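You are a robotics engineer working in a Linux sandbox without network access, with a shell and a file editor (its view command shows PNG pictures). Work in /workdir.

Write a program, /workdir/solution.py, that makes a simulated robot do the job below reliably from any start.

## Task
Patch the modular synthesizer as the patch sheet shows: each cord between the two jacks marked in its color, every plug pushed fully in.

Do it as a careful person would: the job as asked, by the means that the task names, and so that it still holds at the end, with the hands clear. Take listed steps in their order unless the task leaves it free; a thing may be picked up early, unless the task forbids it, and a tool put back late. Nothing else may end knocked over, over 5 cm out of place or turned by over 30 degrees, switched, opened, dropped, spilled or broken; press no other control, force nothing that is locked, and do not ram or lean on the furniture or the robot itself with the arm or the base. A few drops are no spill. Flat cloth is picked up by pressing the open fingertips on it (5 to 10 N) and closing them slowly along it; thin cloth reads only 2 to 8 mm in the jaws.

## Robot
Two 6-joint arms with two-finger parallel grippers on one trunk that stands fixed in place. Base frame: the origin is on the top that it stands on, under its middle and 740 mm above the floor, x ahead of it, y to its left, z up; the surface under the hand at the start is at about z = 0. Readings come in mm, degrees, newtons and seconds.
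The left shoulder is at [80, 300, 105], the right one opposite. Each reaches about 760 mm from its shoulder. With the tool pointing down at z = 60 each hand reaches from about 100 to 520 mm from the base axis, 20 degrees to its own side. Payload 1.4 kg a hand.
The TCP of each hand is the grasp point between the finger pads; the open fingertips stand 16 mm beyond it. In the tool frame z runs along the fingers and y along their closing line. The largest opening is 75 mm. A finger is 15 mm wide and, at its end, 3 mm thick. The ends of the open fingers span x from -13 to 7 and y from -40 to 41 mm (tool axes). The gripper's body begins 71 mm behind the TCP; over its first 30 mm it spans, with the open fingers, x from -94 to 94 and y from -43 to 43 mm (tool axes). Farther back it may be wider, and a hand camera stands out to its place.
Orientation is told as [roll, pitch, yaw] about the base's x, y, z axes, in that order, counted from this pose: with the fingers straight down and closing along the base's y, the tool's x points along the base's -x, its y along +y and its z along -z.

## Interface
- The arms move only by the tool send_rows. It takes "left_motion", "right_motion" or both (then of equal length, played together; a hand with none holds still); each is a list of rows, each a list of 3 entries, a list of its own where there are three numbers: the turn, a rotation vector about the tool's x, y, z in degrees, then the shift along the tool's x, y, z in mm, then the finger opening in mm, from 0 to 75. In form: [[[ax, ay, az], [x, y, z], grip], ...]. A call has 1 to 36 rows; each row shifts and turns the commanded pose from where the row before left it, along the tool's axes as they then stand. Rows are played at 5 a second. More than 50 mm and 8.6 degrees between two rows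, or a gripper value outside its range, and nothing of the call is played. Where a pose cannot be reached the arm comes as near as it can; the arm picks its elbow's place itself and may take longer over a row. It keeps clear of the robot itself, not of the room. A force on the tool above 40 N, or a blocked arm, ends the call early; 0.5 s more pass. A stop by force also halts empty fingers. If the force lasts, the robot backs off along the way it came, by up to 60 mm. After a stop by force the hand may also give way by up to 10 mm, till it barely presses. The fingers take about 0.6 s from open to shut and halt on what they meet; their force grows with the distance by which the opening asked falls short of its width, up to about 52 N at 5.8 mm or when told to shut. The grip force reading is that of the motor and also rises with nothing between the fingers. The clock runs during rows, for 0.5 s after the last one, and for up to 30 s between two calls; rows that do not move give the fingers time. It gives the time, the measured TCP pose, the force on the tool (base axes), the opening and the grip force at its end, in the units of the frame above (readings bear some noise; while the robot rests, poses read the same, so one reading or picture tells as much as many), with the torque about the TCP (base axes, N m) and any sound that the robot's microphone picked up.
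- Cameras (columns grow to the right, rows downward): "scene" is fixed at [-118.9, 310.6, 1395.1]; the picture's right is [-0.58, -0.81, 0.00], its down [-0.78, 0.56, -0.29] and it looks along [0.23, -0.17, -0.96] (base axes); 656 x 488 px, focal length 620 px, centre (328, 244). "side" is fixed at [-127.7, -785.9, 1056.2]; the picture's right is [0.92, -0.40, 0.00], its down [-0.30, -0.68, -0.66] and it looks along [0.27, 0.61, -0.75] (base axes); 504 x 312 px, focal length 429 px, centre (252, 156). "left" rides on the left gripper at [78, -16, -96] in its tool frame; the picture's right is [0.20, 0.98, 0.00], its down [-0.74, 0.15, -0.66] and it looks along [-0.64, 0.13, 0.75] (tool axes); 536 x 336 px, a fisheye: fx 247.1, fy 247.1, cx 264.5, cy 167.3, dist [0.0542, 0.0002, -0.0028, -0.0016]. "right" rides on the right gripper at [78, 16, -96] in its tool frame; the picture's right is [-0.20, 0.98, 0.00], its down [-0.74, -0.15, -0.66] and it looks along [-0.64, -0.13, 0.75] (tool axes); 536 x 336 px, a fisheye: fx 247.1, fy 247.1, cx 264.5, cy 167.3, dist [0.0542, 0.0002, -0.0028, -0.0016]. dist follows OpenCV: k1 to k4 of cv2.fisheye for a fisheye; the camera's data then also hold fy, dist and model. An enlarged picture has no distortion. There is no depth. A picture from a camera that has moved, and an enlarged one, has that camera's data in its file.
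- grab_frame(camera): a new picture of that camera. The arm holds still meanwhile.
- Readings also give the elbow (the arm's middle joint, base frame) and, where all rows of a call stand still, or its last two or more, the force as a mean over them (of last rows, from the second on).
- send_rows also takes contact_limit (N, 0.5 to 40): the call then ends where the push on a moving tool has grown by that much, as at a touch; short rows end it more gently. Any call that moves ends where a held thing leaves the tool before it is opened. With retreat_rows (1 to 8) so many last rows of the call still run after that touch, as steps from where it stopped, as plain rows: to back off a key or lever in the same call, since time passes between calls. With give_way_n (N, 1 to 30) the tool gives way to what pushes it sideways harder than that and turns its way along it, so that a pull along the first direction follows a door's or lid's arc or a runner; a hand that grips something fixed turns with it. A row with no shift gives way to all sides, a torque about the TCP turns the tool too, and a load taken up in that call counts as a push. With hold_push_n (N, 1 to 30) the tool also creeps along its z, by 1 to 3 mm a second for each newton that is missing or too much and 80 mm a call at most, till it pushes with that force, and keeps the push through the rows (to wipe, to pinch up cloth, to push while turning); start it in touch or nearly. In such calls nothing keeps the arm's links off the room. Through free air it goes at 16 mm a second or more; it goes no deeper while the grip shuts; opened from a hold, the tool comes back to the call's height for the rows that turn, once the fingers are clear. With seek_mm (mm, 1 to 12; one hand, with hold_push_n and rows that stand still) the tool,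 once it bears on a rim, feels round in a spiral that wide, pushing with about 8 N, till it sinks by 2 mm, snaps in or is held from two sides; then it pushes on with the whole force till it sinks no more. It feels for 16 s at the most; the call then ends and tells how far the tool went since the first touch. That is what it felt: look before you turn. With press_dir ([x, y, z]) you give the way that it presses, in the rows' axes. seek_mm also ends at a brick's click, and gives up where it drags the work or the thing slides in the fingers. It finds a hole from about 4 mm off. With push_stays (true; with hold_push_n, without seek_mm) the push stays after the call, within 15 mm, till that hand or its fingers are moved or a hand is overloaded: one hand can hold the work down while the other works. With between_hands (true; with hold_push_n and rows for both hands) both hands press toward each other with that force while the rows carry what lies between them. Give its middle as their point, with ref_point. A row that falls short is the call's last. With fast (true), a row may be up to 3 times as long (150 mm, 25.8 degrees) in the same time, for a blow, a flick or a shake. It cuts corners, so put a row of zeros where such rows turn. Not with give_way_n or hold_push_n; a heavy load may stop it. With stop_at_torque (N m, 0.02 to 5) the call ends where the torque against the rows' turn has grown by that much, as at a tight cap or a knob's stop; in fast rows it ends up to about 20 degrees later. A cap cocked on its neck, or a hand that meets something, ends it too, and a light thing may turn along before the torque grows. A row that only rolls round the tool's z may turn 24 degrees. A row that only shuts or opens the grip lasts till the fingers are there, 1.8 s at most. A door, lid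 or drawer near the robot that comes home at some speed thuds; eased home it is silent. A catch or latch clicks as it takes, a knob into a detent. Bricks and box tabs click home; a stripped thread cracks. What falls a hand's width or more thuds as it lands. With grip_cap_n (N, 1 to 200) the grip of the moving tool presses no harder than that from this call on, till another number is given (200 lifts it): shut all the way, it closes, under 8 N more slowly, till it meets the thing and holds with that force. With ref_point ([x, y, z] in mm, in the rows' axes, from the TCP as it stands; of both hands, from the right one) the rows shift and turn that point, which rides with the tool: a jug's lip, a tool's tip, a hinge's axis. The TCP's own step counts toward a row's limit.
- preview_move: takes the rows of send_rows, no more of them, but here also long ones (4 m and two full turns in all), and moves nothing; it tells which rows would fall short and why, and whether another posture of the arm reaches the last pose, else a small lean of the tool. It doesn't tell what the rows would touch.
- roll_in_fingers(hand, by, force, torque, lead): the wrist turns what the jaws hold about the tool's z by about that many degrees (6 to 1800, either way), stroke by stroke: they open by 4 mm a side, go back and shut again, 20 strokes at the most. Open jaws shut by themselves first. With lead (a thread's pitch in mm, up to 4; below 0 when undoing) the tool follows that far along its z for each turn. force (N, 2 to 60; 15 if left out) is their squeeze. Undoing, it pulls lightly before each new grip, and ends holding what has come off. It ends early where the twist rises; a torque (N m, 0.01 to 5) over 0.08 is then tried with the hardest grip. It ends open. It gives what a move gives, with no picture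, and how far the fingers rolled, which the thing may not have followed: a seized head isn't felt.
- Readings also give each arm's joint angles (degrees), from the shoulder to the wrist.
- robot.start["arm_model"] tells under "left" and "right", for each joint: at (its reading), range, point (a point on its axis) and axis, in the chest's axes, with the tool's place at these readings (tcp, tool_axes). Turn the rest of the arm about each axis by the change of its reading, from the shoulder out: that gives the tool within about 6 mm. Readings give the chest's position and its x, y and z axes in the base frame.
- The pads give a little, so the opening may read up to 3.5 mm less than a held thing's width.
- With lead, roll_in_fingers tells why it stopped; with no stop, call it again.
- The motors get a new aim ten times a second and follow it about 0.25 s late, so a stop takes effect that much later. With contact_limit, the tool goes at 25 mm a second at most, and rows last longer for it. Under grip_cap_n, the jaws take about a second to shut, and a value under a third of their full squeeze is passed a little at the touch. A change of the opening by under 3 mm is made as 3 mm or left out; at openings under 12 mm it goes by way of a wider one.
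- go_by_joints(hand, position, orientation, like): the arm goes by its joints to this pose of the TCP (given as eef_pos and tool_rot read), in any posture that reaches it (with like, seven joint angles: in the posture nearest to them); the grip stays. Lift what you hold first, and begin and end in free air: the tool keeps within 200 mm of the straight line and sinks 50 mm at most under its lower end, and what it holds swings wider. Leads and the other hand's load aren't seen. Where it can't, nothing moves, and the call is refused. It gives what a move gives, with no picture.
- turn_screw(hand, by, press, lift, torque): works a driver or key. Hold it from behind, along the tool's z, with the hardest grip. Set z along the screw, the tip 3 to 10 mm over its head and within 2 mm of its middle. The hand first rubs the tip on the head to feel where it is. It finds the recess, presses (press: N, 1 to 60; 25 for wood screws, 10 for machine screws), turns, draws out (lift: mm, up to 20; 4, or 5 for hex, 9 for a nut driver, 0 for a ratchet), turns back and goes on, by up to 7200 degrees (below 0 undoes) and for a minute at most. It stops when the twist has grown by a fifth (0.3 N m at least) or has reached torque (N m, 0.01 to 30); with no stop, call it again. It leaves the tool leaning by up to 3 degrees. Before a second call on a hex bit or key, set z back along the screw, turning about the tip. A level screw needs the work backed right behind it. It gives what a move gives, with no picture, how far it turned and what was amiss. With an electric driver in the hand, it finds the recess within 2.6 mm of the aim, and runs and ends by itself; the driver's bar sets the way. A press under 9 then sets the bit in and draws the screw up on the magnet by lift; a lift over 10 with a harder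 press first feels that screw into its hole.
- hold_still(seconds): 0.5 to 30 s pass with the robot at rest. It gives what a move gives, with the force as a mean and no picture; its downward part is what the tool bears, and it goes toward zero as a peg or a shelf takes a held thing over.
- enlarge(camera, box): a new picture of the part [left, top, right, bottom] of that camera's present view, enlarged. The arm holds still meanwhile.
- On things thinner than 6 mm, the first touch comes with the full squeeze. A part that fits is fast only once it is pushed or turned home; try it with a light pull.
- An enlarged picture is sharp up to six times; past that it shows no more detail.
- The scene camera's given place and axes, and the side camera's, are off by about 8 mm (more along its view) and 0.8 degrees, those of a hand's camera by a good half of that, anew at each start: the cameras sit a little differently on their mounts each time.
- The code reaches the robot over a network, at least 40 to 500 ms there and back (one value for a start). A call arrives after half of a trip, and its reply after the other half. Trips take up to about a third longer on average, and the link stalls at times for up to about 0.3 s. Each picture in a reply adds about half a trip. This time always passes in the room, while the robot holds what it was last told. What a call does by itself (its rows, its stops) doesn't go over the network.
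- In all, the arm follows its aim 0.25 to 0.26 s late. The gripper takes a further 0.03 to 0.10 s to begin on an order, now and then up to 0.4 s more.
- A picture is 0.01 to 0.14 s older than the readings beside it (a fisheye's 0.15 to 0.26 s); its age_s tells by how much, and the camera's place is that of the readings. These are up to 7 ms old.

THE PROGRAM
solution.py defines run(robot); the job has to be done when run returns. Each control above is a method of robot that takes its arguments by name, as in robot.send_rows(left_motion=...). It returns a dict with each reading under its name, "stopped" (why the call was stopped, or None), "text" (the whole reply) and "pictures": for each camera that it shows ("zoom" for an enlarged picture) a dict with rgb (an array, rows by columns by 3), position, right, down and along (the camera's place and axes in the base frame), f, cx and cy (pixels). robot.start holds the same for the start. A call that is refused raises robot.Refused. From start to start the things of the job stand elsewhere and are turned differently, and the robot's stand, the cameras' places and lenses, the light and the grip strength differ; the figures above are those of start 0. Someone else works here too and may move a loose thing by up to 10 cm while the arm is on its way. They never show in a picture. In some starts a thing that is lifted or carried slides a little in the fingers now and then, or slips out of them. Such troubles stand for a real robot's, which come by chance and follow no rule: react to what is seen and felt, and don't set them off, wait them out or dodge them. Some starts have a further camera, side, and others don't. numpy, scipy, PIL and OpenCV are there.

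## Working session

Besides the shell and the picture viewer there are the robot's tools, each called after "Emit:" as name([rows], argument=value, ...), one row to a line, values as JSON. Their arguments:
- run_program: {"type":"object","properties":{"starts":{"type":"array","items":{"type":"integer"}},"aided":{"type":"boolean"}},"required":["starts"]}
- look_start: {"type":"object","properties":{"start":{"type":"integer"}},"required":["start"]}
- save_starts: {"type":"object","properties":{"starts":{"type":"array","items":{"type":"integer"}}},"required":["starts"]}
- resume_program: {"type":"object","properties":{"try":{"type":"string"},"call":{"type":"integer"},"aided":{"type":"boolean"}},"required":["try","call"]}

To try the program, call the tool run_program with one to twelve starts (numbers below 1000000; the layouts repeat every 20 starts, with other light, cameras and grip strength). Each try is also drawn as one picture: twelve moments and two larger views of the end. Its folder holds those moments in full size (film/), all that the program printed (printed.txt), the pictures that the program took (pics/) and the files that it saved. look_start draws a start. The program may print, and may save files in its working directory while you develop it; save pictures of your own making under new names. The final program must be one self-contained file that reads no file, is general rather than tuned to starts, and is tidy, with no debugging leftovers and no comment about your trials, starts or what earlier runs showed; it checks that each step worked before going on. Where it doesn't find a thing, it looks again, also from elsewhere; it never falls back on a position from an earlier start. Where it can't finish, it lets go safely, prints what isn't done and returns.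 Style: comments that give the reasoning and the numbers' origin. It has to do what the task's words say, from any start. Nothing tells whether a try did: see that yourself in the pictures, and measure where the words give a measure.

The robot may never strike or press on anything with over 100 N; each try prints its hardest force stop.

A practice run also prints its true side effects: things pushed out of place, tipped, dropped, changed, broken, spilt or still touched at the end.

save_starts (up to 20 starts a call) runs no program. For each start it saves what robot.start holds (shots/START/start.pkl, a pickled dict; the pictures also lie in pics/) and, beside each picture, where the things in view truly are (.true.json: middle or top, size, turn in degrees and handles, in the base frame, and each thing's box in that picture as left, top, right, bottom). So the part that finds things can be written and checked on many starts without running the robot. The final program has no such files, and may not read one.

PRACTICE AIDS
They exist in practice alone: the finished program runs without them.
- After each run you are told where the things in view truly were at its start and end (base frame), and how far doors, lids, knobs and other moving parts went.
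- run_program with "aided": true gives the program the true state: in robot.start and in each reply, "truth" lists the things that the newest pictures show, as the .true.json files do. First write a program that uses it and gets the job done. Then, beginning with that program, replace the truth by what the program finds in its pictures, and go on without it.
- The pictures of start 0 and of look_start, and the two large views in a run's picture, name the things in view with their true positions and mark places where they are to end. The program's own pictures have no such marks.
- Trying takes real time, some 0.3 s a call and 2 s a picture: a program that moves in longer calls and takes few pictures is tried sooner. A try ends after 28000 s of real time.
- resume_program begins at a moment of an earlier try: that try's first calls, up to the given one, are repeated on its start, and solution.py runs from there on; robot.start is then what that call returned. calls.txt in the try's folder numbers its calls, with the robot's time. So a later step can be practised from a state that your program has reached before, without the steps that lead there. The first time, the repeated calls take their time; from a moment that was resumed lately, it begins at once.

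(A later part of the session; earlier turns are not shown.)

```bash
cd /workdir && ls m && wc -l m/*.py && cat build.sh && ls -d m_* && cat m/f_plan.py
```

```text
a_geom.py
b_panel.py
c_plug.py
d_sheet.py
e_arm.py
f_plan.py
g_job.py
   167 m/a_geom.py
   197 m/b_panel.py
   257 m/c_plug.py
    48 m/d_sheet.py
   303 m/e_arm.py
   302 m/f_plan.py
   951 m/g_job.py
  2225 total
#!/bin/sh
cd /workdir
if [ "$1" = final ]; then cat m/*.py > solution.py; else cat m/*.py dbg.py var.py > solution.py; fi
python3 -c "compile(open('solution.py').read(),'s','exec')"
m_026
m_027
m_028
# --------------------------------------------------------------------------------- the planning

PINCH = np.array([-3.0, 0, 9])  # where in the tool the pads hold a barrel that lies on the mat
# And how far from its tip. A swung plug turns about the rearmost point that the pads bear on. That
# has to be the barrel's end, well inside them; on their slanted rear edge it would be squeezed out.
HOLD = 53.0
DEEP_PINCH = np.array([-3.0, 0, 6])  # where they can hold one that stands in a jack
UPRIGHT = 67.0  # the angle from the tool's x to a plug that has been swung upright
SWING_LEAN = 90 - UPRIGHT  # so the tool leans this much while it holds a plug vertical
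PARKED = np.array([-105.0, 10, 80, 75, 90, 0])  # outward, out of the fixed camera's way
SLACK = 315.0  # of a cord's 370 mm, what is left to span while one end is carried over the case
HELD_LEVEL, HELD_UPRIGHT = (Plug('', PINCH, heading(0, angle)) for angle in (22, UPRIGHT))
FINGER_SHAPE = [  # z in the tool, the two edges' x, thickness
    (16, -6, 5, 3), (4, -17, 7, 5), (-10, -30, 9, 7), (-28, -50, 10, 13), (-46, -94, 10, 19)]


def tool_axes(azimuth, lean, roll=0.0):
    """The tool with its x (camera side) toward the azimuth, the fingers leaning that way."""
    x, z = heading(azimuth, lean), heading(azimuth, lean - 90)
    return turn(roll * heading(azimuth)) @ np.stack([x, np.cross(z, x), z], 1)


def angle_in_fingers(held):
    return np.degrees(np.arctan2(held.way[2], held.way[0]))


def gripper_points(hand, opening):
    """Points all over the gripper, in the tool: first 8 on the fingertips, last 8 on the camera."""
    shape = np.array(FINGER_SHAPE)
    levels = np.insert(shape.astype(float), range(1, len(shape)), (shape[:-1] + shape[1:]) / 2, 0)
    fingers = [[x, side * (opening / 2 + thick), z] for z, back, front, thick in levels
               for x in np.linspace(back, front, 4 if z > -10 else 7) for side in (-1, 1)]
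    body = list(itertools.product(np.linspace(-96, 10, 7), (-43, 0, 43), (-65, -100)))
    camera = hand.mount_p + [13, 0, -15] + list(itertools.product((-12, 12), repeat=3))
    return np.vstack([fingers, body, camera])


def shortfall(value, wanted):
    return max(wanted - value, 0.0)


def cord_needed(plug, point):
    """To span from a plug to a point, as seen from above."""
    return norm((plug.at(PLUG_END) - point)[:2])


@dataclass
class Choice:
    """One way to do a step: the poses that have to be reached, the first being the working one."""
    cost: float
    poses: list
    opening: float = 2 * BARREL_RADIUS
    aside: np.ndarray = None  # how far the hand stands off the plug's middle to clear a wall
    push_at: np.ndarray = None  # a point of the tool that pushes down in the second pose


def cost_of(choice):
    return np.inf if choice is None else choice.cost


class Planner:
    """Chooses how a hand takes, swings, inserts or lays down a plug among the things there are."""

    def __init__(self, panel, hands, sheet):
        self.panel, self.hands, self.sheet = panel, hands, sheet
        self.standing = {}  # jack: the plug in it, home or not
        self.loose, self.views = [], []

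    def lying(self, colour):
        return [plug for plug in self.loose if plug.colour == colour]

    def floor_under(self, point):
        """The height of the panel, the mat or the table."""
        if self.panel.beside(point) < 0:
            return PANEL_TOP + 1
        return MAT_TOP * (self.panel.off_mat(point) < 0)

    def clearance(self, points, but=None):
        """The least distance of points from the synthesizer, the sheet and the standing plugs."""
        gaps = [self.panel.distance(points)]
        gaps += [to_segment(points, *plug.at([0, PLUG_END])) - BARREL_RADIUS
                 for jack, plug in self.standing.items() if jack != but]
        along, up = unit(self.sheet[0] - self.sheet[7]), unit(self.sheet[8] - self.sheet[0])
        on_sheet = (points - self.sheet[:8].mean(0)) @ np.array([along, up, np.cross(along, up)]).T
        gaps.append(to_box(on_sheet, [-220, -130, -5], [220, 210, 5]))
        return np.min(gaps)

    def own_clearance(self, hand, q, opening):
        """The gripper's distance from its own upper arm, the arms' feet and the mast."""
        p, R, joints, _ = hand.chain.forward(q)
        points = p + gripper_points(hand, opening) @ R.T
        gaps = [to_segment(points, joints[1], joints[2]) - 35,
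                to_segment(points, 0 * UP, 900 * UP) - 40]
        for foot in (other.chain.points[0] * [1, 1, 0] for other in self.hands):
            gaps.append(to_segment(points, foot, foot + 105 * UP) - 50)
        return np.min(gaps)

    def cheapest(self, hand, choices):
        """The best choice within reach.

        It costs to be near a joint's end or the robot itself, or stretched out, where the arm's
        errors are least known.
        """
        best = None
        for choice in sorted(choices, key=lambda c: c.cost):
            if best and choice.cost >= best.cost:
                break
            try:
                joints = [hand.joints_for(*pose, 3) for pose in choice.poses]
            except Unreachable:
                continue
            choice.cost += shortfall(min(map(hand.room, joints)), 10)
            choice.cost += 0.3 * shortfall(joints[0][2], 60)
            if choice.push_at is not None:  # the command for a push lies far beyond the pose
                joints.append(hand.pushing(joints[1], choice.push_at, -28 * UP))
            gaps = [self.own_clearance(hand, q, choice.opening) for q in joints]
            choice.cost += 0.5 * shortfall(min(gaps), 45)
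            if min(gaps) > 5 and choice.cost < cost_of(best):
                # The elbow is folded 3 degrees more, as friction's lead may do.
                tightest = joints[np.argmin(gaps)] + [0, 0, 3, 0, 0, 0]
                if min(gaps) > 55 or not hand.meets_itself(tightest):
                    best = choice
        return best

    def viewpoints(self, hand):
        """Joints from which the hand camera sees much of the panel, each unlike those before."""
        foot, found = hand.chain.points[0], []
        for x, y, twist, lean in itertools.product((0, 35, 70), range(-140, 141, 35),
                                                   (-50, -25, 0, 25, 50), (0, -12, -24)):
            p = self.panel.world([x, y, 95])
            R = tool_axes(180 + 0.7 * azimuth_of(p - foot) + twist, lean)
            eye, marks = hand.eye_at(p, R), self.panel.world(Panel.MARKS)
            count = (eye.sees(marks, 35) & (norm(marks - eye.p) < 290)).sum()
            try:
                q = hand.joints_for(p, R, 10)
            except Unreachable:
                continue
            if count >= 18 and q[2] > 45 and self.own_clearance(hand, q, 30) > 55:
                found.append((count, q))
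        left, chosen = [q for _, q in sorted(found, key=lambda pair: -pair[0])], []
        while left and len(chosen) < 10:
            chosen.append(left.pop(0))
            # The last joint's errors turn the camera only a little, so its spread counts less.
            left.sort(key=lambda q: -norm((q - chosen) * [1, 1, 1, 1, 1, 0.4]).min())
        return chosen

    def _grip_at(self, hand, plug, R, opening, others):
        """The choice of having the pads on this plug's barrel; None if they hit something.

        Beside a wall the hand stands off the middle, so that one finger slides down the wall and
        wedges the plug away from it.
        """
        p = plug.at(HOLD) - R @ PINCH
        shape = gripper_points(hand, opening)
        points = p + shape @ R.T
        on_panel = self.panel.beside(plug.middle) < 0
        # The plug may be seen lower than it can lie; then the floor is off by as much.
        floor = min(self.floor_under(plug.middle), plug.middle[2] - BARREL_RADIUS + 1)
        lift = max(floor - points[:8, 2].min(), 0)
        if lift > 5 or points[shape[:, 2] < -40, 2].min() + lift < floor + 12:
            return None
        p, points = p + lift * UP, points + lift * UP
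        away = unit(R[:, 1] * [1, 1, 0])
        away *= np.sign(np.diff(self.panel.distance(plug.middle + np.outer([-1, 1], away))))
        for aside in (0,) if on_panel else (0, 3, 6, 9):
            gap = self.clearance(points[points[:, 2] > floor + 6 * on_panel - 1] + aside * away)
            if gap > (0 if on_panel or aside == 9 else 3):
                break
        else:
            return None
        nudge = min([to_segment(points, *other.at([0, PLUG_END])).min() for other in others
                     if norm(other.middle - plug.middle) > 10], default=99) - BARREL_RADIUS
        cost = (2 * shortfall(gap, 10) + 3 * aside + shortfall(nudge, 4) + 2 * max(lift - 1.5, 0)
                + (28 - opening) / 2)
        p = p + aside * away
        return Choice(cost, [(p, R), (p + 25 * UP, R)], opening, aside * away)

    def grasp(self, hand, plug, backward=False):
        """How to take a plug: camera side toward its tip, or toward its cord if backward.

        The more the fingers lean toward the tip, the less the plug has to be swung. Beside a wall
        the hand is set askew, so that its body clears; the closing pads turn the plug into line.
        """
        steep = abs(plug.way[2]) > 0.9  # then it can be taken from any side
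        liked = -SWING_LEAN if steep else 0 if backward else 24
        skews = range(0, 360, 20) if steep else (0, -15, 15)
        near_wall = not steep and self.panel.distance(plug.middle) <= 60
        rolls = (0, -10, 10, -20, 20, -30, 30) if near_wall else (0,)
        choices = []
        for skew, lean, roll, opening in itertools.product(
                skews, (24, 16, 8, 0, -12, -24), rolls, (28, 22)):
            way = turn(skew * UP) @ plug.way
            R = tool_axes(azimuth_of(way) + 180 * backward, lean, roll)
            R = turn(np.degrees(np.cross(R[:, 1], -way * (R[:, 1] @ way)))) @ R
            choice = self._grip_at(hand, plug, R, opening, self.loose)
            if choice and (steep or opening - 14 > 0.6 * abs(skew)):
                choice.cost += 0.4 * abs(lean - liked) + 0.25 * abs(roll) + 2 * (skew != 0)
                choices.append(choice)
        return self.cheapest(hand, choices)

    def swing(self, hand, held, other_end):
        """Where to swing a plug upright: poses along the arc, then one clear of the wall.

        The tip goes down behind the back wall and stays there while the hand comes up over it.
        A plug that meets the wall too flat would jam there, so the tool leans more at first.
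        """
        angle, reach, choices = angle_in_fingers(held), norm((held.at(0) - PINCH)[::2]), []
        for y, slant, lean in itertools.product(range(-168, 169, 21), (0, -10, 10, -20, 20),
                                                (SWING_LEAN, 30, 37)):
            azimuth = azimuth_of(-self.panel.R[:, 0]) + slant
            tip, R = self.panel.world([BACK_WALL + 2, y, -25]), tool_axes(azimuth, -lean)
            first, poses = (tip - R @ held.at(0), R), []
            dip = np.degrees(np.arcsin(unit(R @ (PINCH - held.at(0)))[2]))
            # The tip should slide up the wall early, where friction then helps it turn, and down
            # at the end, which presses the plug deeper between the pads. The plug also creeps
            # back in them by about 5 mm, so the arc goes on past the vertical.
            for t, rise in ((0.3, 2), (0.62, 1), (1, -1)):
                R = tool_axes(azimuth, -lean + t * (lean - SWING_LEAN))
                pinch = tip + rise * UP - reach * heading(azimuth, -dip - t * (96 - dip))
                poses.append((pinch - R @ PINCH, R))
            points = first[0] + gripper_points(hand, 14) @ first[1].T
            # Cords arch about 50 mm over their plugs, and the camera should stay out of them.
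            arches = [norm(points[-8:].mean(0) - self.panel.world(JACKS[jack] + [25, 0, 70]))
                      for jack in self.standing]
            cost = (0.15 * abs(slant) + 0.1 * shortfall(min(arches, default=99), 90)
                    + 0.1 * shortfall(200, norm((tip - other_end)[:2]))
                    + 0.6 * shortfall(angle + lean, 52) + 0.05 * lean)
            if self.clearance(points) > 6:
                clear = poses[-1][0] - 16 * heading(azimuth) + 4 * UP, R
                choices.append(Choice(cost, [first, *poses, clear]))
        return self.cheapest(hand, choices)

    def insertion(self, hand, held, jack, opening=26, liked=0):
        """How to hold a plug vertical over a jack: poses with the tip at its mouth, in and over."""
        hole, choices = self.panel.world(JACKS[jack]), []
        for slant in range(-90, 91, 10):
            R = tool_axes(azimuth_of(-self.panel.R[:, 0]) + slant, angle_in_fingers(held) - 90)
            R = turn(np.degrees(np.cross(R @ held.way, -UP))) @ R
            poses = [(hole + height * UP - R @ held.at(0), R) for height in (0, -COLLAR, 18)]
            gap = self.clearance(poses[1][0] + gripper_points(hand, opening) @ R.T, jack)
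            if gap > 1:
                choices.append(Choice(0.08 * abs(slant - liked) + shortfall(gap, 8), poses,
                                      push_at=held.at(0)))
        return self.cheapest(hand, choices)

    def laying(self, hand, held, spot):
        """How to lay a held plug down as the spot shows, as nearly level as the tool allows."""
        angle = angle_in_fingers(held)
        backward = abs(angle) > 90
        lean = np.clip(wrapped(angle + 180 * backward), -25, 20)
        choices = []
        for ease, roll in itertools.product((0, 10), (0, -8, 8, -18, 18)):
            R = tool_axes(azimuth_of(spot.way) + 180 * backward, lean - ease, roll)
            droop = max(-(R @ held.way)[2] * MIDDLE + SHAFT_RADIUS - BARREL_RADIUS, 0)
            place = Plug(spot.colour, spot.middle + droop * UP, spot.way)
            choice = self._grip_at(hand, place, R, 26, [])
            if choice:
                choice.cost += 0.2 * abs(roll) + 0.3 * ease
                choices.append(choice)
        return self.cheapest(hand, choices)

    def spots(self, plug, end):
        """(cost, plug) for free places on the mat that the cord reaches from its other end."""
        places = [(x, side * y) for x in (10, 60, 110, 160) for y in range(240, 420, 20)
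                  for side in (-1, 1)] + [(x, y) for x in (190, 205) for y in range(-240, 241, 30)]
        others = [other for other in self.loose if norm(other.middle - plug.middle) > 1]
        cords = [np.max([tint_of(view, c) for c in COLOURS if c != plug.colour], 0)
                 for view in self.views]
        found = []
        for (x, y), slant in itertools.product(places, range(-120, 121, 20)):
            spot = Plug(plug.colour, self.panel.world([x, y, MAT_TOP + BARREL_RADIUS - PANEL_TOP]),
                        self.panel.R @ heading(180 + slant))
            line = spot.at(np.arange(0, PLUG_END + 25, 3))
            gap = min([to_segment(line, *other.at([0, PLUG_END])).min() for other in others],
                      default=99)
            if gap < 27 or self.panel.beside(line).min() < 10 or \
                    self.panel.local(line[:25])[:, 0].max() > MAT_BACK - 22:
                continue
            covered = max(((view.sample(image, line[None]) > 0.15) & view.sees(line)).sum()
                          for view, image in zip(self.views, cords))
            # A twist in its cord rolls a plug sideways by up to 25 mm.
            rolled = line[:25] + np.multiply.outer([-25, 25], np.cross(UP, spot.way))[:, None]
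            span = cord_needed(spot, end)
            found.append((0.05 * span + 0.5 * shortfall(SLACK - 55, span) + 0.03 * abs(slant)
                          + 4 * covered + shortfall(self.panel.beside(rolled).min(), 28), spot))
        return sorted(found, key=lambda pair: pair[0])

    def lookout(self, hand, point, slant=0, lean=0):
        """How to hold the camera so that it sees a point, clear of the fingers and the case.

        It is turned aside by about slant, and looks down 20 degrees less steeply than the fingers.
        """
        choices = []
        for aside, tip in itertools.product(range(-90, 91, 30), (10, 0, -15, -30)):
            R = self.panel.R @ tool_axes(180 + aside, tip)
            eye = point - 270 * R @ heading(180, 70)
            hidden = shortfall(self.panel.distance(np.linspace(point, eye, 40)).min(), 7)
            p = eye - R @ hand.mount_p
            if self.clearance(p + gripper_points(hand, 30) @ R.T) > 55:
                cost = 3 * hidden + 0.1 * abs(aside - slant) + 0.3 * abs(tip - lean)
                choices.append(Choice(cost, [(p, R)]))
        return self.cheapest(hand, choices)
```

```bash
cd /workdir && cp -r m m_038 && sed -n 1,480p m/g_job.py
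```

```text
# -------------------------------------------------------------------------------------- the job

# Under the light grip a plug turns between the pads. Under the firm one it doesn't, yet it slips
# out before a snagged cord can tear. The full one is only for pushing it home and out again.
LIGHT_GRIP, FIRM_GRIP, FULL_GRIP = 6, 30, 200
FLATTEST = 50.0  # held flatter than this, a plug can't be stood upright by leaning the tool
RESTING = 12.0  # how far a plug stands out that has only been let down on the jack's spring
GIVE = 1.4  # how much deeper a tip reads than it is, when it bears on the panel
FREE_HEIGHT = 190.0  # empty fingertips pass over the cords' arches
CARRY_HEIGHT = 145.0  # a carried plug passes over most of them, and hardly pulls on its own cord
HANGING_HEIGHT = 520.0  # a cord that is held by one end hangs free
SIDEWAYS = np.array([0, 1.0, 0])  # in the tool, the line along which the fingers close
SNUG = 18  # an opening that frees the 14 mm barrel, but lets no 4.6 mm cord slip in beside it
FINE = (3, 1.5, 0.8, 0.4, 0.25)  # edge widths for fitting a plug in a hand's enlarged picture
# A plug snaps home at 27 to 33 N, and the robot stops at 40 N, its own friction included. So the
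# push grows by stages: the forces, and a twist (N m) that goes round the plug in case it sticks.
HOME_PUSH = [([6, 12, 17, 21, 24, 26], 0), ([27] * 9, 0.2), ([30], 0), ([30] * 9, 0.35), ([32], 0),
             ([33.5], 0)]
# Where a hand looks for a plug that the fixed camera can't see: along the walls, on top, outside.
LOOKOUTS = [(x, side * y, z) for side in (-1, 1) for x, y, z in (
    (0, 200, -45), (110, 200, -45), (148, 90, -45), (-40, 90, -45), (50, 90, 8), (10, 350, -45),
    (170, 320, -45))]


class Missed(Trouble):
    """The plug is still in the fingers, but not where it was thought to be."""


class Snagged(Trouble):
    """A cord held the hand back while it carried a plug."""


class Job:
    def __init__(self, robot):
        self.robot = robot
        self.hands = [Hand(robot, side) for side in ('left', 'right')]
        self.scene = View(robot.start['pictures']['scene'])
        self.panel = self.plan = None
        self.patch = {}  # colour: its two jacks
        self.seated = set()  # jacks
        self.held = None  # the plug in the fingers, in the tool's frame
        self.failures = dict.fromkeys(COLOURS, 0)  # since each cord's last progress
        self.setbacks = collections.Counter()  # with a colour's plug in a jack
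        self.last_seen = {}  # colour: where its loose end was left
        # Since anything was last touched: the hands' sightings, and those that proved wrong.
        self.closer, self.mistaken = [], []

    # ---- getting about

    @staticmethod
    def lifted(hand, p, R, height=0):
        """Joints for this pose raised to a height, or nearly; the fingers may tip outward."""
        p = p + shortfall(p[2], height) * UP
        across, best = unit(np.cross(p - hand.chain.points[0], UP)), (np.inf, None)
        for tip in range(0, 91, 6):
            if tip < best[0]:
                q = hand.joints_for(p, turn(tip * across) @ R, -np.inf)
                best = min(best, (tip + 20 * shortfall(hand.room(q), 3), q), key=lambda b: b[0])
        return np.clip(best[1], *(hand.chain.range + [3, -3]).T)

    def travel_height(self, R):
        if self.held is None:
            return FREE_HEIGHT + 16
        return CARRY_HEIGHT + max(-(R @ self.held.at(0))[2], 16)

    def glide(self, hand, p, R, height=0, **options):
        """To a pose that need not be met exactly, along a straight line where that can be done."""
        goal = self.lifted(hand, p, R, height)
        try:
            path = hand.line_path(hand.q, hand.pose(goal))
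        except Unreachable:
            path = list(np.linspace(hand.q, goal, 7)[1:])
        hand.follow(path, **options)

    def rise(self, hand):
        p, R = hand.pose()
        if p[2] < self.travel_height(R) - 5:
            self.glide(hand, p, R, self.travel_height(R), free=False)

    def travel(self, hand, p, R, **options):
        """Straight up, across above everything, and straight down to a pose."""
        for other in self.hands:
            if other is not hand:
                self.park(other)
        self.rise(hand)
        start, goal = hand.q, self.lifted(hand, p, R, self.travel_height(R))
        # With a plug it goes by stages, since a taut cord would drag the synthesizer along.
        stages = 1 if self.held is None else int(norm(hand.pose(goal)[0] - hand.pose()[0]) / 80) + 1
        for q in np.linspace(start, goal, stages + 1)[1:]:
            hand.swing(q, rest=1, **options)
            if self.held is not None and hand.is_held_back():
                hand.swing(start, free=False)
                raise Snagged('a cord holds the hand back')
        self.glide(hand, p, R)

    def park(self, hand):
        if np.abs(hand.q - PARKED).max() > 5:
            self.rise(hand)
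            hand.swing(np.r_[hand.q[0], PARKED[1:5], hand.q[5] / 2], PARKED)
            hand.anchor()

    # ---- looking

    def whole_scene(self):
        return View(self.robot.grab_frame(camera='scene')['pictures']['scene'])

    def scene_at(self, point, radius):
        box = self.scene.box_round(point, radius, False)
        view = View(self.robot.enlarge(camera='scene', box=box)['pictures']['zoom'])
        return view.moved(self.panel.camera_error) if self.panel else view

    def find_panel(self):
        for radius in (130, 160, 200):
            origin, yaw = rough_panel(self.whole_scene())
            views = [self.scene_at(origin + turn(yaw * UP) @ [50, y, 0], radius) for y in (95, -95)]
            try:
                return Panel(views, origin, yaw)
            except Trouble:
                continue
        raise Trouble('the synthesizer was not found')

    def calibrate(self, hand):
        """Look at the panel from unlike postures until the arm's errors are known."""
        for q in self.plan.viewpoints(hand):
            if hand.sightings:
                hand.swing((hand.q + q) / 2 + [0, 0, -8, 0, 0, 0], q)
            else:
                self.travel(hand, *hand.pose(q), opening=28)
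            if hand.take_bearings(self.panel) and len(hand.sightings) == 6:
                break
        if len(hand.sightings) < 3:
            raise Trouble(f'the {hand.side} camera did not find the panel')

    def sheet_views(self):
        """Views of the sheet: the fixed camera's, then a hand's from several places."""
        middle = self.panel.world([370, 0, 60])
        yield self.scene_at(middle, 260)
        hand = min(self.hands, key=lambda h: norm(h.chain.points[0] - middle))
        for x, y, z, lean in ((110, 0, 170, 60), (60, 80, 200, 65), (60, -80, 200, 65),
                              (0, 0, 160, 70)):
            self.travel(hand, self.panel.world([x, y, z]), self.panel.R @ tool_axes(180, -lean))
            yield hand.look_at(middle, 280)

    def hole(self, jack):
        return self.panel.world(JACKS[jack])

    def plug_in(self, jack, colour, depth=COLLAR):
        return Plug(colour, self.hole(jack) + (MIDDLE - depth) * UP, -UP)

    def open_jacks(self, colour):
        return [jack for jack in self.patch[colour] if jack not in self.seated]

    def jacks_holding(self, colour):
        return [jack for jack, plug in self.plan.standing.items() if plug.colour == colour]

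    def sightings(self, view, colour):
        """What may be a colour's loose plugs in a view; a standing plug is a coloured spot too."""
        standing = [view.pixel(self.plan.standing[jack].middle)
                    for jack in self.jacks_holding(colour)]
        if len(standing) < 2 and (colour, 'plugs') not in view.maps:
            view.maps[colour, 'plugs'] = lying_plugs(view, colour, self.panel)
        return [plug for plug in view.maps.get((colour, 'plugs'), []) if all(
            norm(view.pixel(plug.middle) - pixel) > 20 * view.f / norm(plug.middle - view.p)
            for pixel in standing)]

    def gather(self, colour, least=-2):
        """The likeliest sightings of a colour's loose plugs, best first."""
        rated = [(plug.score, plug) for view in self.plan.views
                 for plug in self.sightings(view, colour)]
        rated += [(plug.score + 3 * (plug.score > 0), plug) for plug in self.closer
                  if plug.colour == colour]
        rated = [(score - 6 * sum(map(plug.is_like, self.mistaken)), plug) for score, plug in rated]
        kept = []
        for score, plug in sorted(rated, key=lambda pair: -pair[0]):
            if score > least and all(norm(plug.middle - other.middle) > 12 for other in kept):
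                kept.append(plug)
        return kept

    def list_loose(self):
        self.plan.loose = [plug for colour in self.patch
                           for plug in self.gather(colour)[:2 - len(self.jacks_holding(colour))]]

    def is_sure(self, plug):
        return plug.score > 3 and not any(map(plug.is_like, self.mistaken))

    def ends_missing(self, colour):
        """How many of a cord's ends are neither in a jack nor seen beyond doubt."""
        return 2 - len(self.jacks_holding(colour)) - sum(map(self.is_sure, self.plan.lying(colour)))

    def panel_has_moved(self):
        """Check the synthesizer's place with the fixed camera."""
        def follow(panel):
            return panel.follow(self.scene_at(panel.world([45, 0, 0]), 200))

        panel, before = self.panel, copy.copy(self.panel)
        marks = follow(panel)
        if not marks or norm(panel.o - before.o) > 2:
            # After a long shift, labels may be taken for their neighbours: try the outline too.
            other = copy.copy(before)
            other.o, yaw = rough_panel(self.whole_scene())
            other.R = turn(yaw * UP)
            if follow(other) > marks:
                panel.o, panel.R = other.o, other.R
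        for jack, plug in self.plan.standing.items():
            on_panel = plug.seen_from(before.o, before.R)
            self.plan.standing[jack] = on_panel.carried_by(panel.o, panel.R)
        moved = norm(panel.world(JACKS) - before.world(JACKS)).max() > 2
        for hand in self.hands:
            if moved:  # bearings may have been taken from it since it moved
                del hand.sightings[hand.trusted:]
            hand.trusted = len(hand.sightings)
        return moved

    def survey(self):
        """Find the loose plugs with the fixed camera, and see that the others still stand."""
        for hand in self.hands:
            self.park(hand)
        self.panel_has_moved()
        self.plan.views = [self.scene_at(self.panel.world([80, y, -45]), 240)
                           for y in (390, 130, -130, -390)]
        for jack, plug in list(self.plan.standing.items()):
            if self.share_seen(plug) < 0.3 and self.inspect(jack) is None:
                self.forget(jack)
        self.list_loose()

    def share_seen(self, plug):
        view = min(self.plan.views, key=lambda v: norm(v.pixel(plug.middle) - v.size / 2))
        return colour_share(view, plug)

    def forget(self, jack):
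        self.seated.discard(jack)
        return self.plan.standing.pop(jack)

    def look_out(self, point, slant=0, lean=0):
        """Take a hand to where it sees the point; returns the hand, or None if neither can."""
        ways = [(choice.cost + 0.01 * norm(point - hand.chain.points[0]), hand, choice)
                for hand in self.hands
                for choice in [self.plan.lookout(hand, point, slant, lean)] if choice]
        _, hand, choice = min(ways, key=lambda way: way[0], default=[None] * 3)
        if hand:
            self.travel(hand, *choice.poses[0], opening=40)
        return hand

    def inspect(self, jack):
        """How far a plug stands out, from up to three sides; None if it isn't seen at all."""
        readings = []
        for slant in (30, -30, 0):
            hand = self.look_out(self.hole(jack) + 20 * UP, slant, -30)
            if hand:
                hand.take_bearings(self.panel)
                readings += [r for r in [self.standing_proud(hand, jack)] if r is not None]
            if readings and abs(readings[-1]) < 4:
                break
        return min(readings, key=abs, default=None)

    def search(self, colour):
        """Find a colour's missing plugs with the hands' cameras, which see behind the case too."""
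        for jack in set(range(len(JACKS))) - set(self.plan.standing):
            plug = self.plug_in(jack, colour, COLLAR - RESTING)
            if self.ends_missing(colour) and self.share_seen(plug) > 0.8:
                self.plan.standing[jack] = plug  # it may have been left there by mishap
                if self.inspect(jack) is None:
                    self.forget(jack)
                self.list_loose()
        near, checked = self.last_seen.get(colour, self.panel.o), []
        places = sorted(self.panel.world(LOOKOUTS), key=lambda point: norm(point - near))
        places[3:3] = [plug.middle for plug in self.gather(colour, -12) if plug.score < -2][:2]
        while self.ends_missing(colour) and places and len(checked) < 30:
            # What was only glimpsed, as at a picture's edge or behind a finger, comes first.
            doubtful = [plug.middle for plug in self.gather(colour)[:4] if not self.is_sure(plug)
                        and all(norm(plug.middle - point) > 20 for point in checked)]
            checked.append((doubtful or places).pop(0))
            hand = self.look_out(checked[-1])
            if hand:
                self.closer += self.sightings(hand.look_at(checked[-1], 100), colour)
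                self.list_loose()

    def look_at_held(self, hand):
        p, R = hand.pose()
        view = hand.look_at(p + R @ self.held.at(34), 44)
        return view.placed((view.p - p) @ R, R.T @ view.R)

    def measure_held(self, hand, likely, unlikely):
        """Measure the plug in the fingers, whose flat pads leave it free only in their plane.

        It is looked for near the given angles; at an unlikely one it has to fit clearly better.
        Returns whether it is there: a true fit scores about 0.3, a false one under 0.15.
        """
        views, held = [self.look_at_held(hand)], self.held
        fits = [(fit.score - 0.04 * (angle in unlikely), fit) for angle in (*likely, *unlikely)
                for fit in [fit_plug(
                    views, Plug(held.colour, held.middle * [1, 0, 1], heading(0, angle)), SIDEWAYS,
                    [5, 1, 2, 0.7, 4], FINE[1:], flanks=0)]]
        self.held = max(fits, key=lambda pair: pair[0])[1]
        return 11 < hand.width < 15 and self.held.score > 0.16

    def standing_proud(self, hand, jack):
        """How far the plug in a jack is seen to stand out from home; None if it isn't seen."""
        home = self.plug_in(jack, self.plan.standing[jack].colour)
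        proud = drawn_back(hand.look_at(home.middle + 5 * UP, 42), home)
        if proud is not None:
            self.plan.standing[jack] = self.plug_in(jack, home.colour, COLLAR - proud)
        return proud

    # ---- handling a plug

    def confirm(self, views, plug):
        """A sighted plug as two close views have it, which tell if it leans on something."""
        fit = fit_plug(views, plug, np.cross(UP, plug.way), [6, 6, 8, 10, 15], (4, 2.5, 1.5, 0.8))
        fit.score = max(likeness(view, fit) for view in views)
        if fit.score < 3:
            others = [other for view in views for other in self.sightings(view, plug.colour)]
            if fit.score < -3 or any(other.score > fit.score and other.way @ fit.way < 0.7 and
                                     norm(other.middle - fit.middle) < 25 for other in others):
                self.mistaken.append(plug)
                self.closer += others
                raise Trouble(f'the {plug.colour} plug is not as it was seen')
        self.closer.append(fit)
        return fit

    @staticmethod
    def feel_for_floor(hand, p, R):
        """Lower the tool to about p, till the fingertips just touch; returns where that is.

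        Heights are seen to 5 mm or so, and a barrel that is pinched above its middle pops out.
        """
        hand.line((p - 9 * UP, R), step=7, free=False)
        p = np.r_[p[:2], hand.pose()[0][2]]
        hand.command([hand.joints_for(p + 0.7 * UP, R, -np.inf)], rest=1)  # friction keeps it down
        return p

    def pick(self, hand, plug, backward=False):
        """Take a loose plug by its barrel with the light grip, and lift it a little."""
        choice, side = self.plan.grasp(hand, plug, backward), unit(np.cross(UP, plug.way))
        p, R = choice.poses[0]
        p = p + 2 * choice.aside + max(50, PANEL_TOP + 35 - p[2]) * UP
        self.travel(hand, p + 25 * side, R, opening=choice.opening)
        views = [hand.look_at(plug.at(40), 62)]
        self.glide(hand, p - 25 * side, R)
        plug, height = self.confirm(views + [hand.look_at(plug.at(40), 62)], plug), p[2] - 15
        choice = self.plan.grasp(hand, plug, backward)
        if choice is None:
            raise Trouble(f'the {plug.colour} plug cannot be taken like this')
        (p, R), away = choice.poses[0], unit(choice.aside)
        self.glide(hand, p + 6 * away, R, height, opening=choice.opening, rest=0)
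        self.glide(hand, p + 6 * away + 22 * UP, R)
        view = hand.look_at(plug.at(38), 48)
        seen = fit_plug([view], plug, side, [3, 3, 1.5, 3, 3], FINE[:4])
        if likeness(view, seen) > -3:  # else a finger or a cord is in front of it
            p, plug = p + (seen.middle - plug.middle) * [1, 1, 0.5], seen
        self.closer, self.mistaken = [], []
        hand.settle(p + 2 * away + 12 * UP, R, 1.2)
        if norm(choice.aside) > 4:  # let the wall guide the finger down behind the plug
            p = p - 4 * away
            hand.line((p + 12 * UP, R), step=4, free=False)
        level, raised = p[2], plug.middle[2] - BARREL_RADIUS - self.plan.floor_under(plug.middle)
        p = self.feel_for_floor(hand, p, R)
        for again in (True, False):
            hand.command(opening=0, rest=8, grip_cap_n=LIGHT_GRIP)
            if hand.width < 11:
                break
            # If the floor was lower than planned, the plug was either propped up or seen too high.
            way, sunk = unit(plug.way @ R * [1, 0, 1]), max(min(level - p[2], raised), 0)
            self.held = Plug(plug.colour, PINCH - (MIDDLE - HOLD) * way - [0, 0, sunk / 2], way)
            p = p + 12 * away
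            self.glide(hand, p + 25 * UP, R, free=False)
            angle = angle_in_fingers(self.held)
            taken = self.measure_held(hand, [angle], [angle - 15, angle + 15])
            off = self.held.at(HOLD) - PINCH
            forth, deep = off @ self.held.way, np.cross(self.held.way, off) @ SIDEWAYS
            if taken and (-3.5 < forth < 5 and deep < 5.5 or not again):
                return
            # Held off its place, or so deep that it turns by jerks, it would be lost in the swing.
            # And whatever else may be in the fingers is put back, not carried off.
            hand.line((p, R), step=7, free=False)
            hand.command(opening=24, rest=3)
            self.held, p, away = None, p + forth * unit(plug.way * [1, 1, 0]), 0 * away
            if not taken:
                break
            if deep < 5.5:
                p = self.feel_for_floor(hand, p, R)
            else:
                p = p + (deep - 3) * UP
                hand.settle(p, R, 1.0)
        raise Trouble(f'the {plug.colour} plug was not taken as it should be')

    @staticmethod
    def push_along(hand, arc, toward):
        """Take the pinch along an arc about the plug's tip, which bears on the wall.

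        Turning the plug takes 1 to 4 N, and each newton bends the soft wrist by 5.5 mm. So the
        push is found step by step. The hand rises only as far as it has truly come forward, or
        it would draw the plug out of the pads.
        """
        pinches = np.array([p + R @ PINCH for p, R in arc])
        stations, spin, force = pinches @ toward, turn_vector(arc[-1][1] @ arc[0][1].T), 1.5
        for _ in range(16):
            p, R = hand.pose()
            now = (p + R @ PINCH) @ toward
            if now > stations[-1] - 2.5:
                return
            goal = min(max(now, stations[0]) + 7, stations[-1])
            pinch = pinches[0] + (goal - stations[0]) * toward
            pinch[2] = np.interp(goal - 3, stations, pinches[:, 2])
            R = turn(spin * np.interp(goal, stations[[0, -1]], [0, 1])) @ arc[0][1]
            hand.line((pinch - R @ PINCH, R), step=4, free=False, push=(PINCH, force * toward))
            lag = (pinch - R @ PINCH - hand.pose()[0]) @ toward
            force += np.clip(0.18 * lag, -0.7, min(0.7, 5.5 - force))

    def swing_upright(self, hand, other_end):
        """Turn the plug between the pads against the back wall, grip it firmly and measure it."""
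        def planned(held):
            choice = self.plan.swing(hand, held, other_end)
            if choice is None:
                raise Trouble('the back wall is out of reach')
            *arc, clear = choice.poses
            return arc, clear, unit(clear[1][:, 0] * [1, 1, 0])

        angle = angle_in_fingers(self.held)
        arc, clear, toward = planned(self.held if angle < FLATTEST else HELD_LEVEL)
        if angle < FLATTEST:
            self.travel(hand, arc[0][0] - 14 * toward + 32 * UP, arc[0][1])
            # On the way its cord may have turned it. Pointing upward, it would swing the wrong way.
            if not self.measure_held(hand, [angle], [angle - 36, angle - 18, angle + 18]) or \
                    angle_in_fingers(self.held) < -22:
                raise Trouble(f'the {self.held.colour} plug has turned in the fingers')
            arc, clear, toward = planned(self.held)
            p, R = arc[0]
            hand.line((p - 14 * toward + 32 * UP, R), (p - 14 * toward, R), step=8,
                      grip_cap_n=LIGHT_GRIP)
            hand.settle(p - 3 * toward, R, 1.5)
            self.push_along(hand, arc, toward)
            hand.command(rest=4, grip_cap_n=FIRM_GRIP)
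            hand.line(clear, free=False)
            self.held.middle = self.held.middle + [-4, 0, 2]  # it creeps so while it turns
        else:
            hand.command(rest=4, grip_cap_n=FIRM_GRIP)
            self.travel(hand, *clear)
        self.glide(hand, clear[0] + 20 * UP, clear[1])  # here the plain mat is behind the plug
        if not self.measure_held(hand, [58, 67, 76], [0, 15, 30, 44, 88]):
            raise Trouble(f'the {self.held.colour} plug has turned in the fingers')

    def upright_at(self, hole, R):
        """The pose near R that holds the plug vertical with its tip at a point."""
        R = turn(np.degrees(np.cross(R @ self.held.way, -UP))) @ R
        return hole - R @ self.held.at(0), R

    @staticmethod
    def touch_down(hand, p, R):
        """Lower the tool through a pose; returns how far below it got.

        10 mm of command are 5 to 8 N. More would turn a plug in the fingers if its tip sticks.
        """
        hand.settle(p + 4 * UP, R)
        hand.line((p - 10 * UP, R), step=4, free=False)
        return p[2] - hand.pose()[0][2]

    @staticmethod
    def sweep(hand, p, R, radius):
        """Sweep cords outward from a jack with the plug's tip, or its collar would clamp them."""
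        turns = np.arange(0, 631, 45)
        radii = np.interp(turns, [0, 270], [5, radius])  # it starts just outside the hole
        spiral = radii[:, None] * heading(azimuth_of(R[:, 1]) + turns)
        hand.line((p + spiral[0] + 8 * UP, R), (p + spiral[0] + 1.5 * UP, R), free=False, rest=1)
        hand.follow([hand.joints_for(p + point, R, -np.inf)
                     for point in [*(spiral[1:] + 1.5 * UP), 5 * UP]], free=False, rest=0)

    def liked_slant(self, colour, jack):
        """After a setback a hand comes from another side, as a cord may hang where it went."""
        return (0, 35, -35, 60, -60)[self.setbacks[colour, jack] % 5]

    def enter(self, hand, jack):
        """Set the upright plug into a jack as far as it goes without force; open the fingers."""
        colour = self.held.colour
        choice = self.plan.insertion(hand, self.held, jack, liked=self.liked_slant(colour, jack))
        if choice is None:
            raise Trouble(f'{jack_name(jack)} is out of reach')
        p, R = choice.poses[0]
        ahead, aside = unit(R[:, 0] * [1, 1, 0]), R[:, 1]
        self.travel(hand, p + 16 * UP, R)
```

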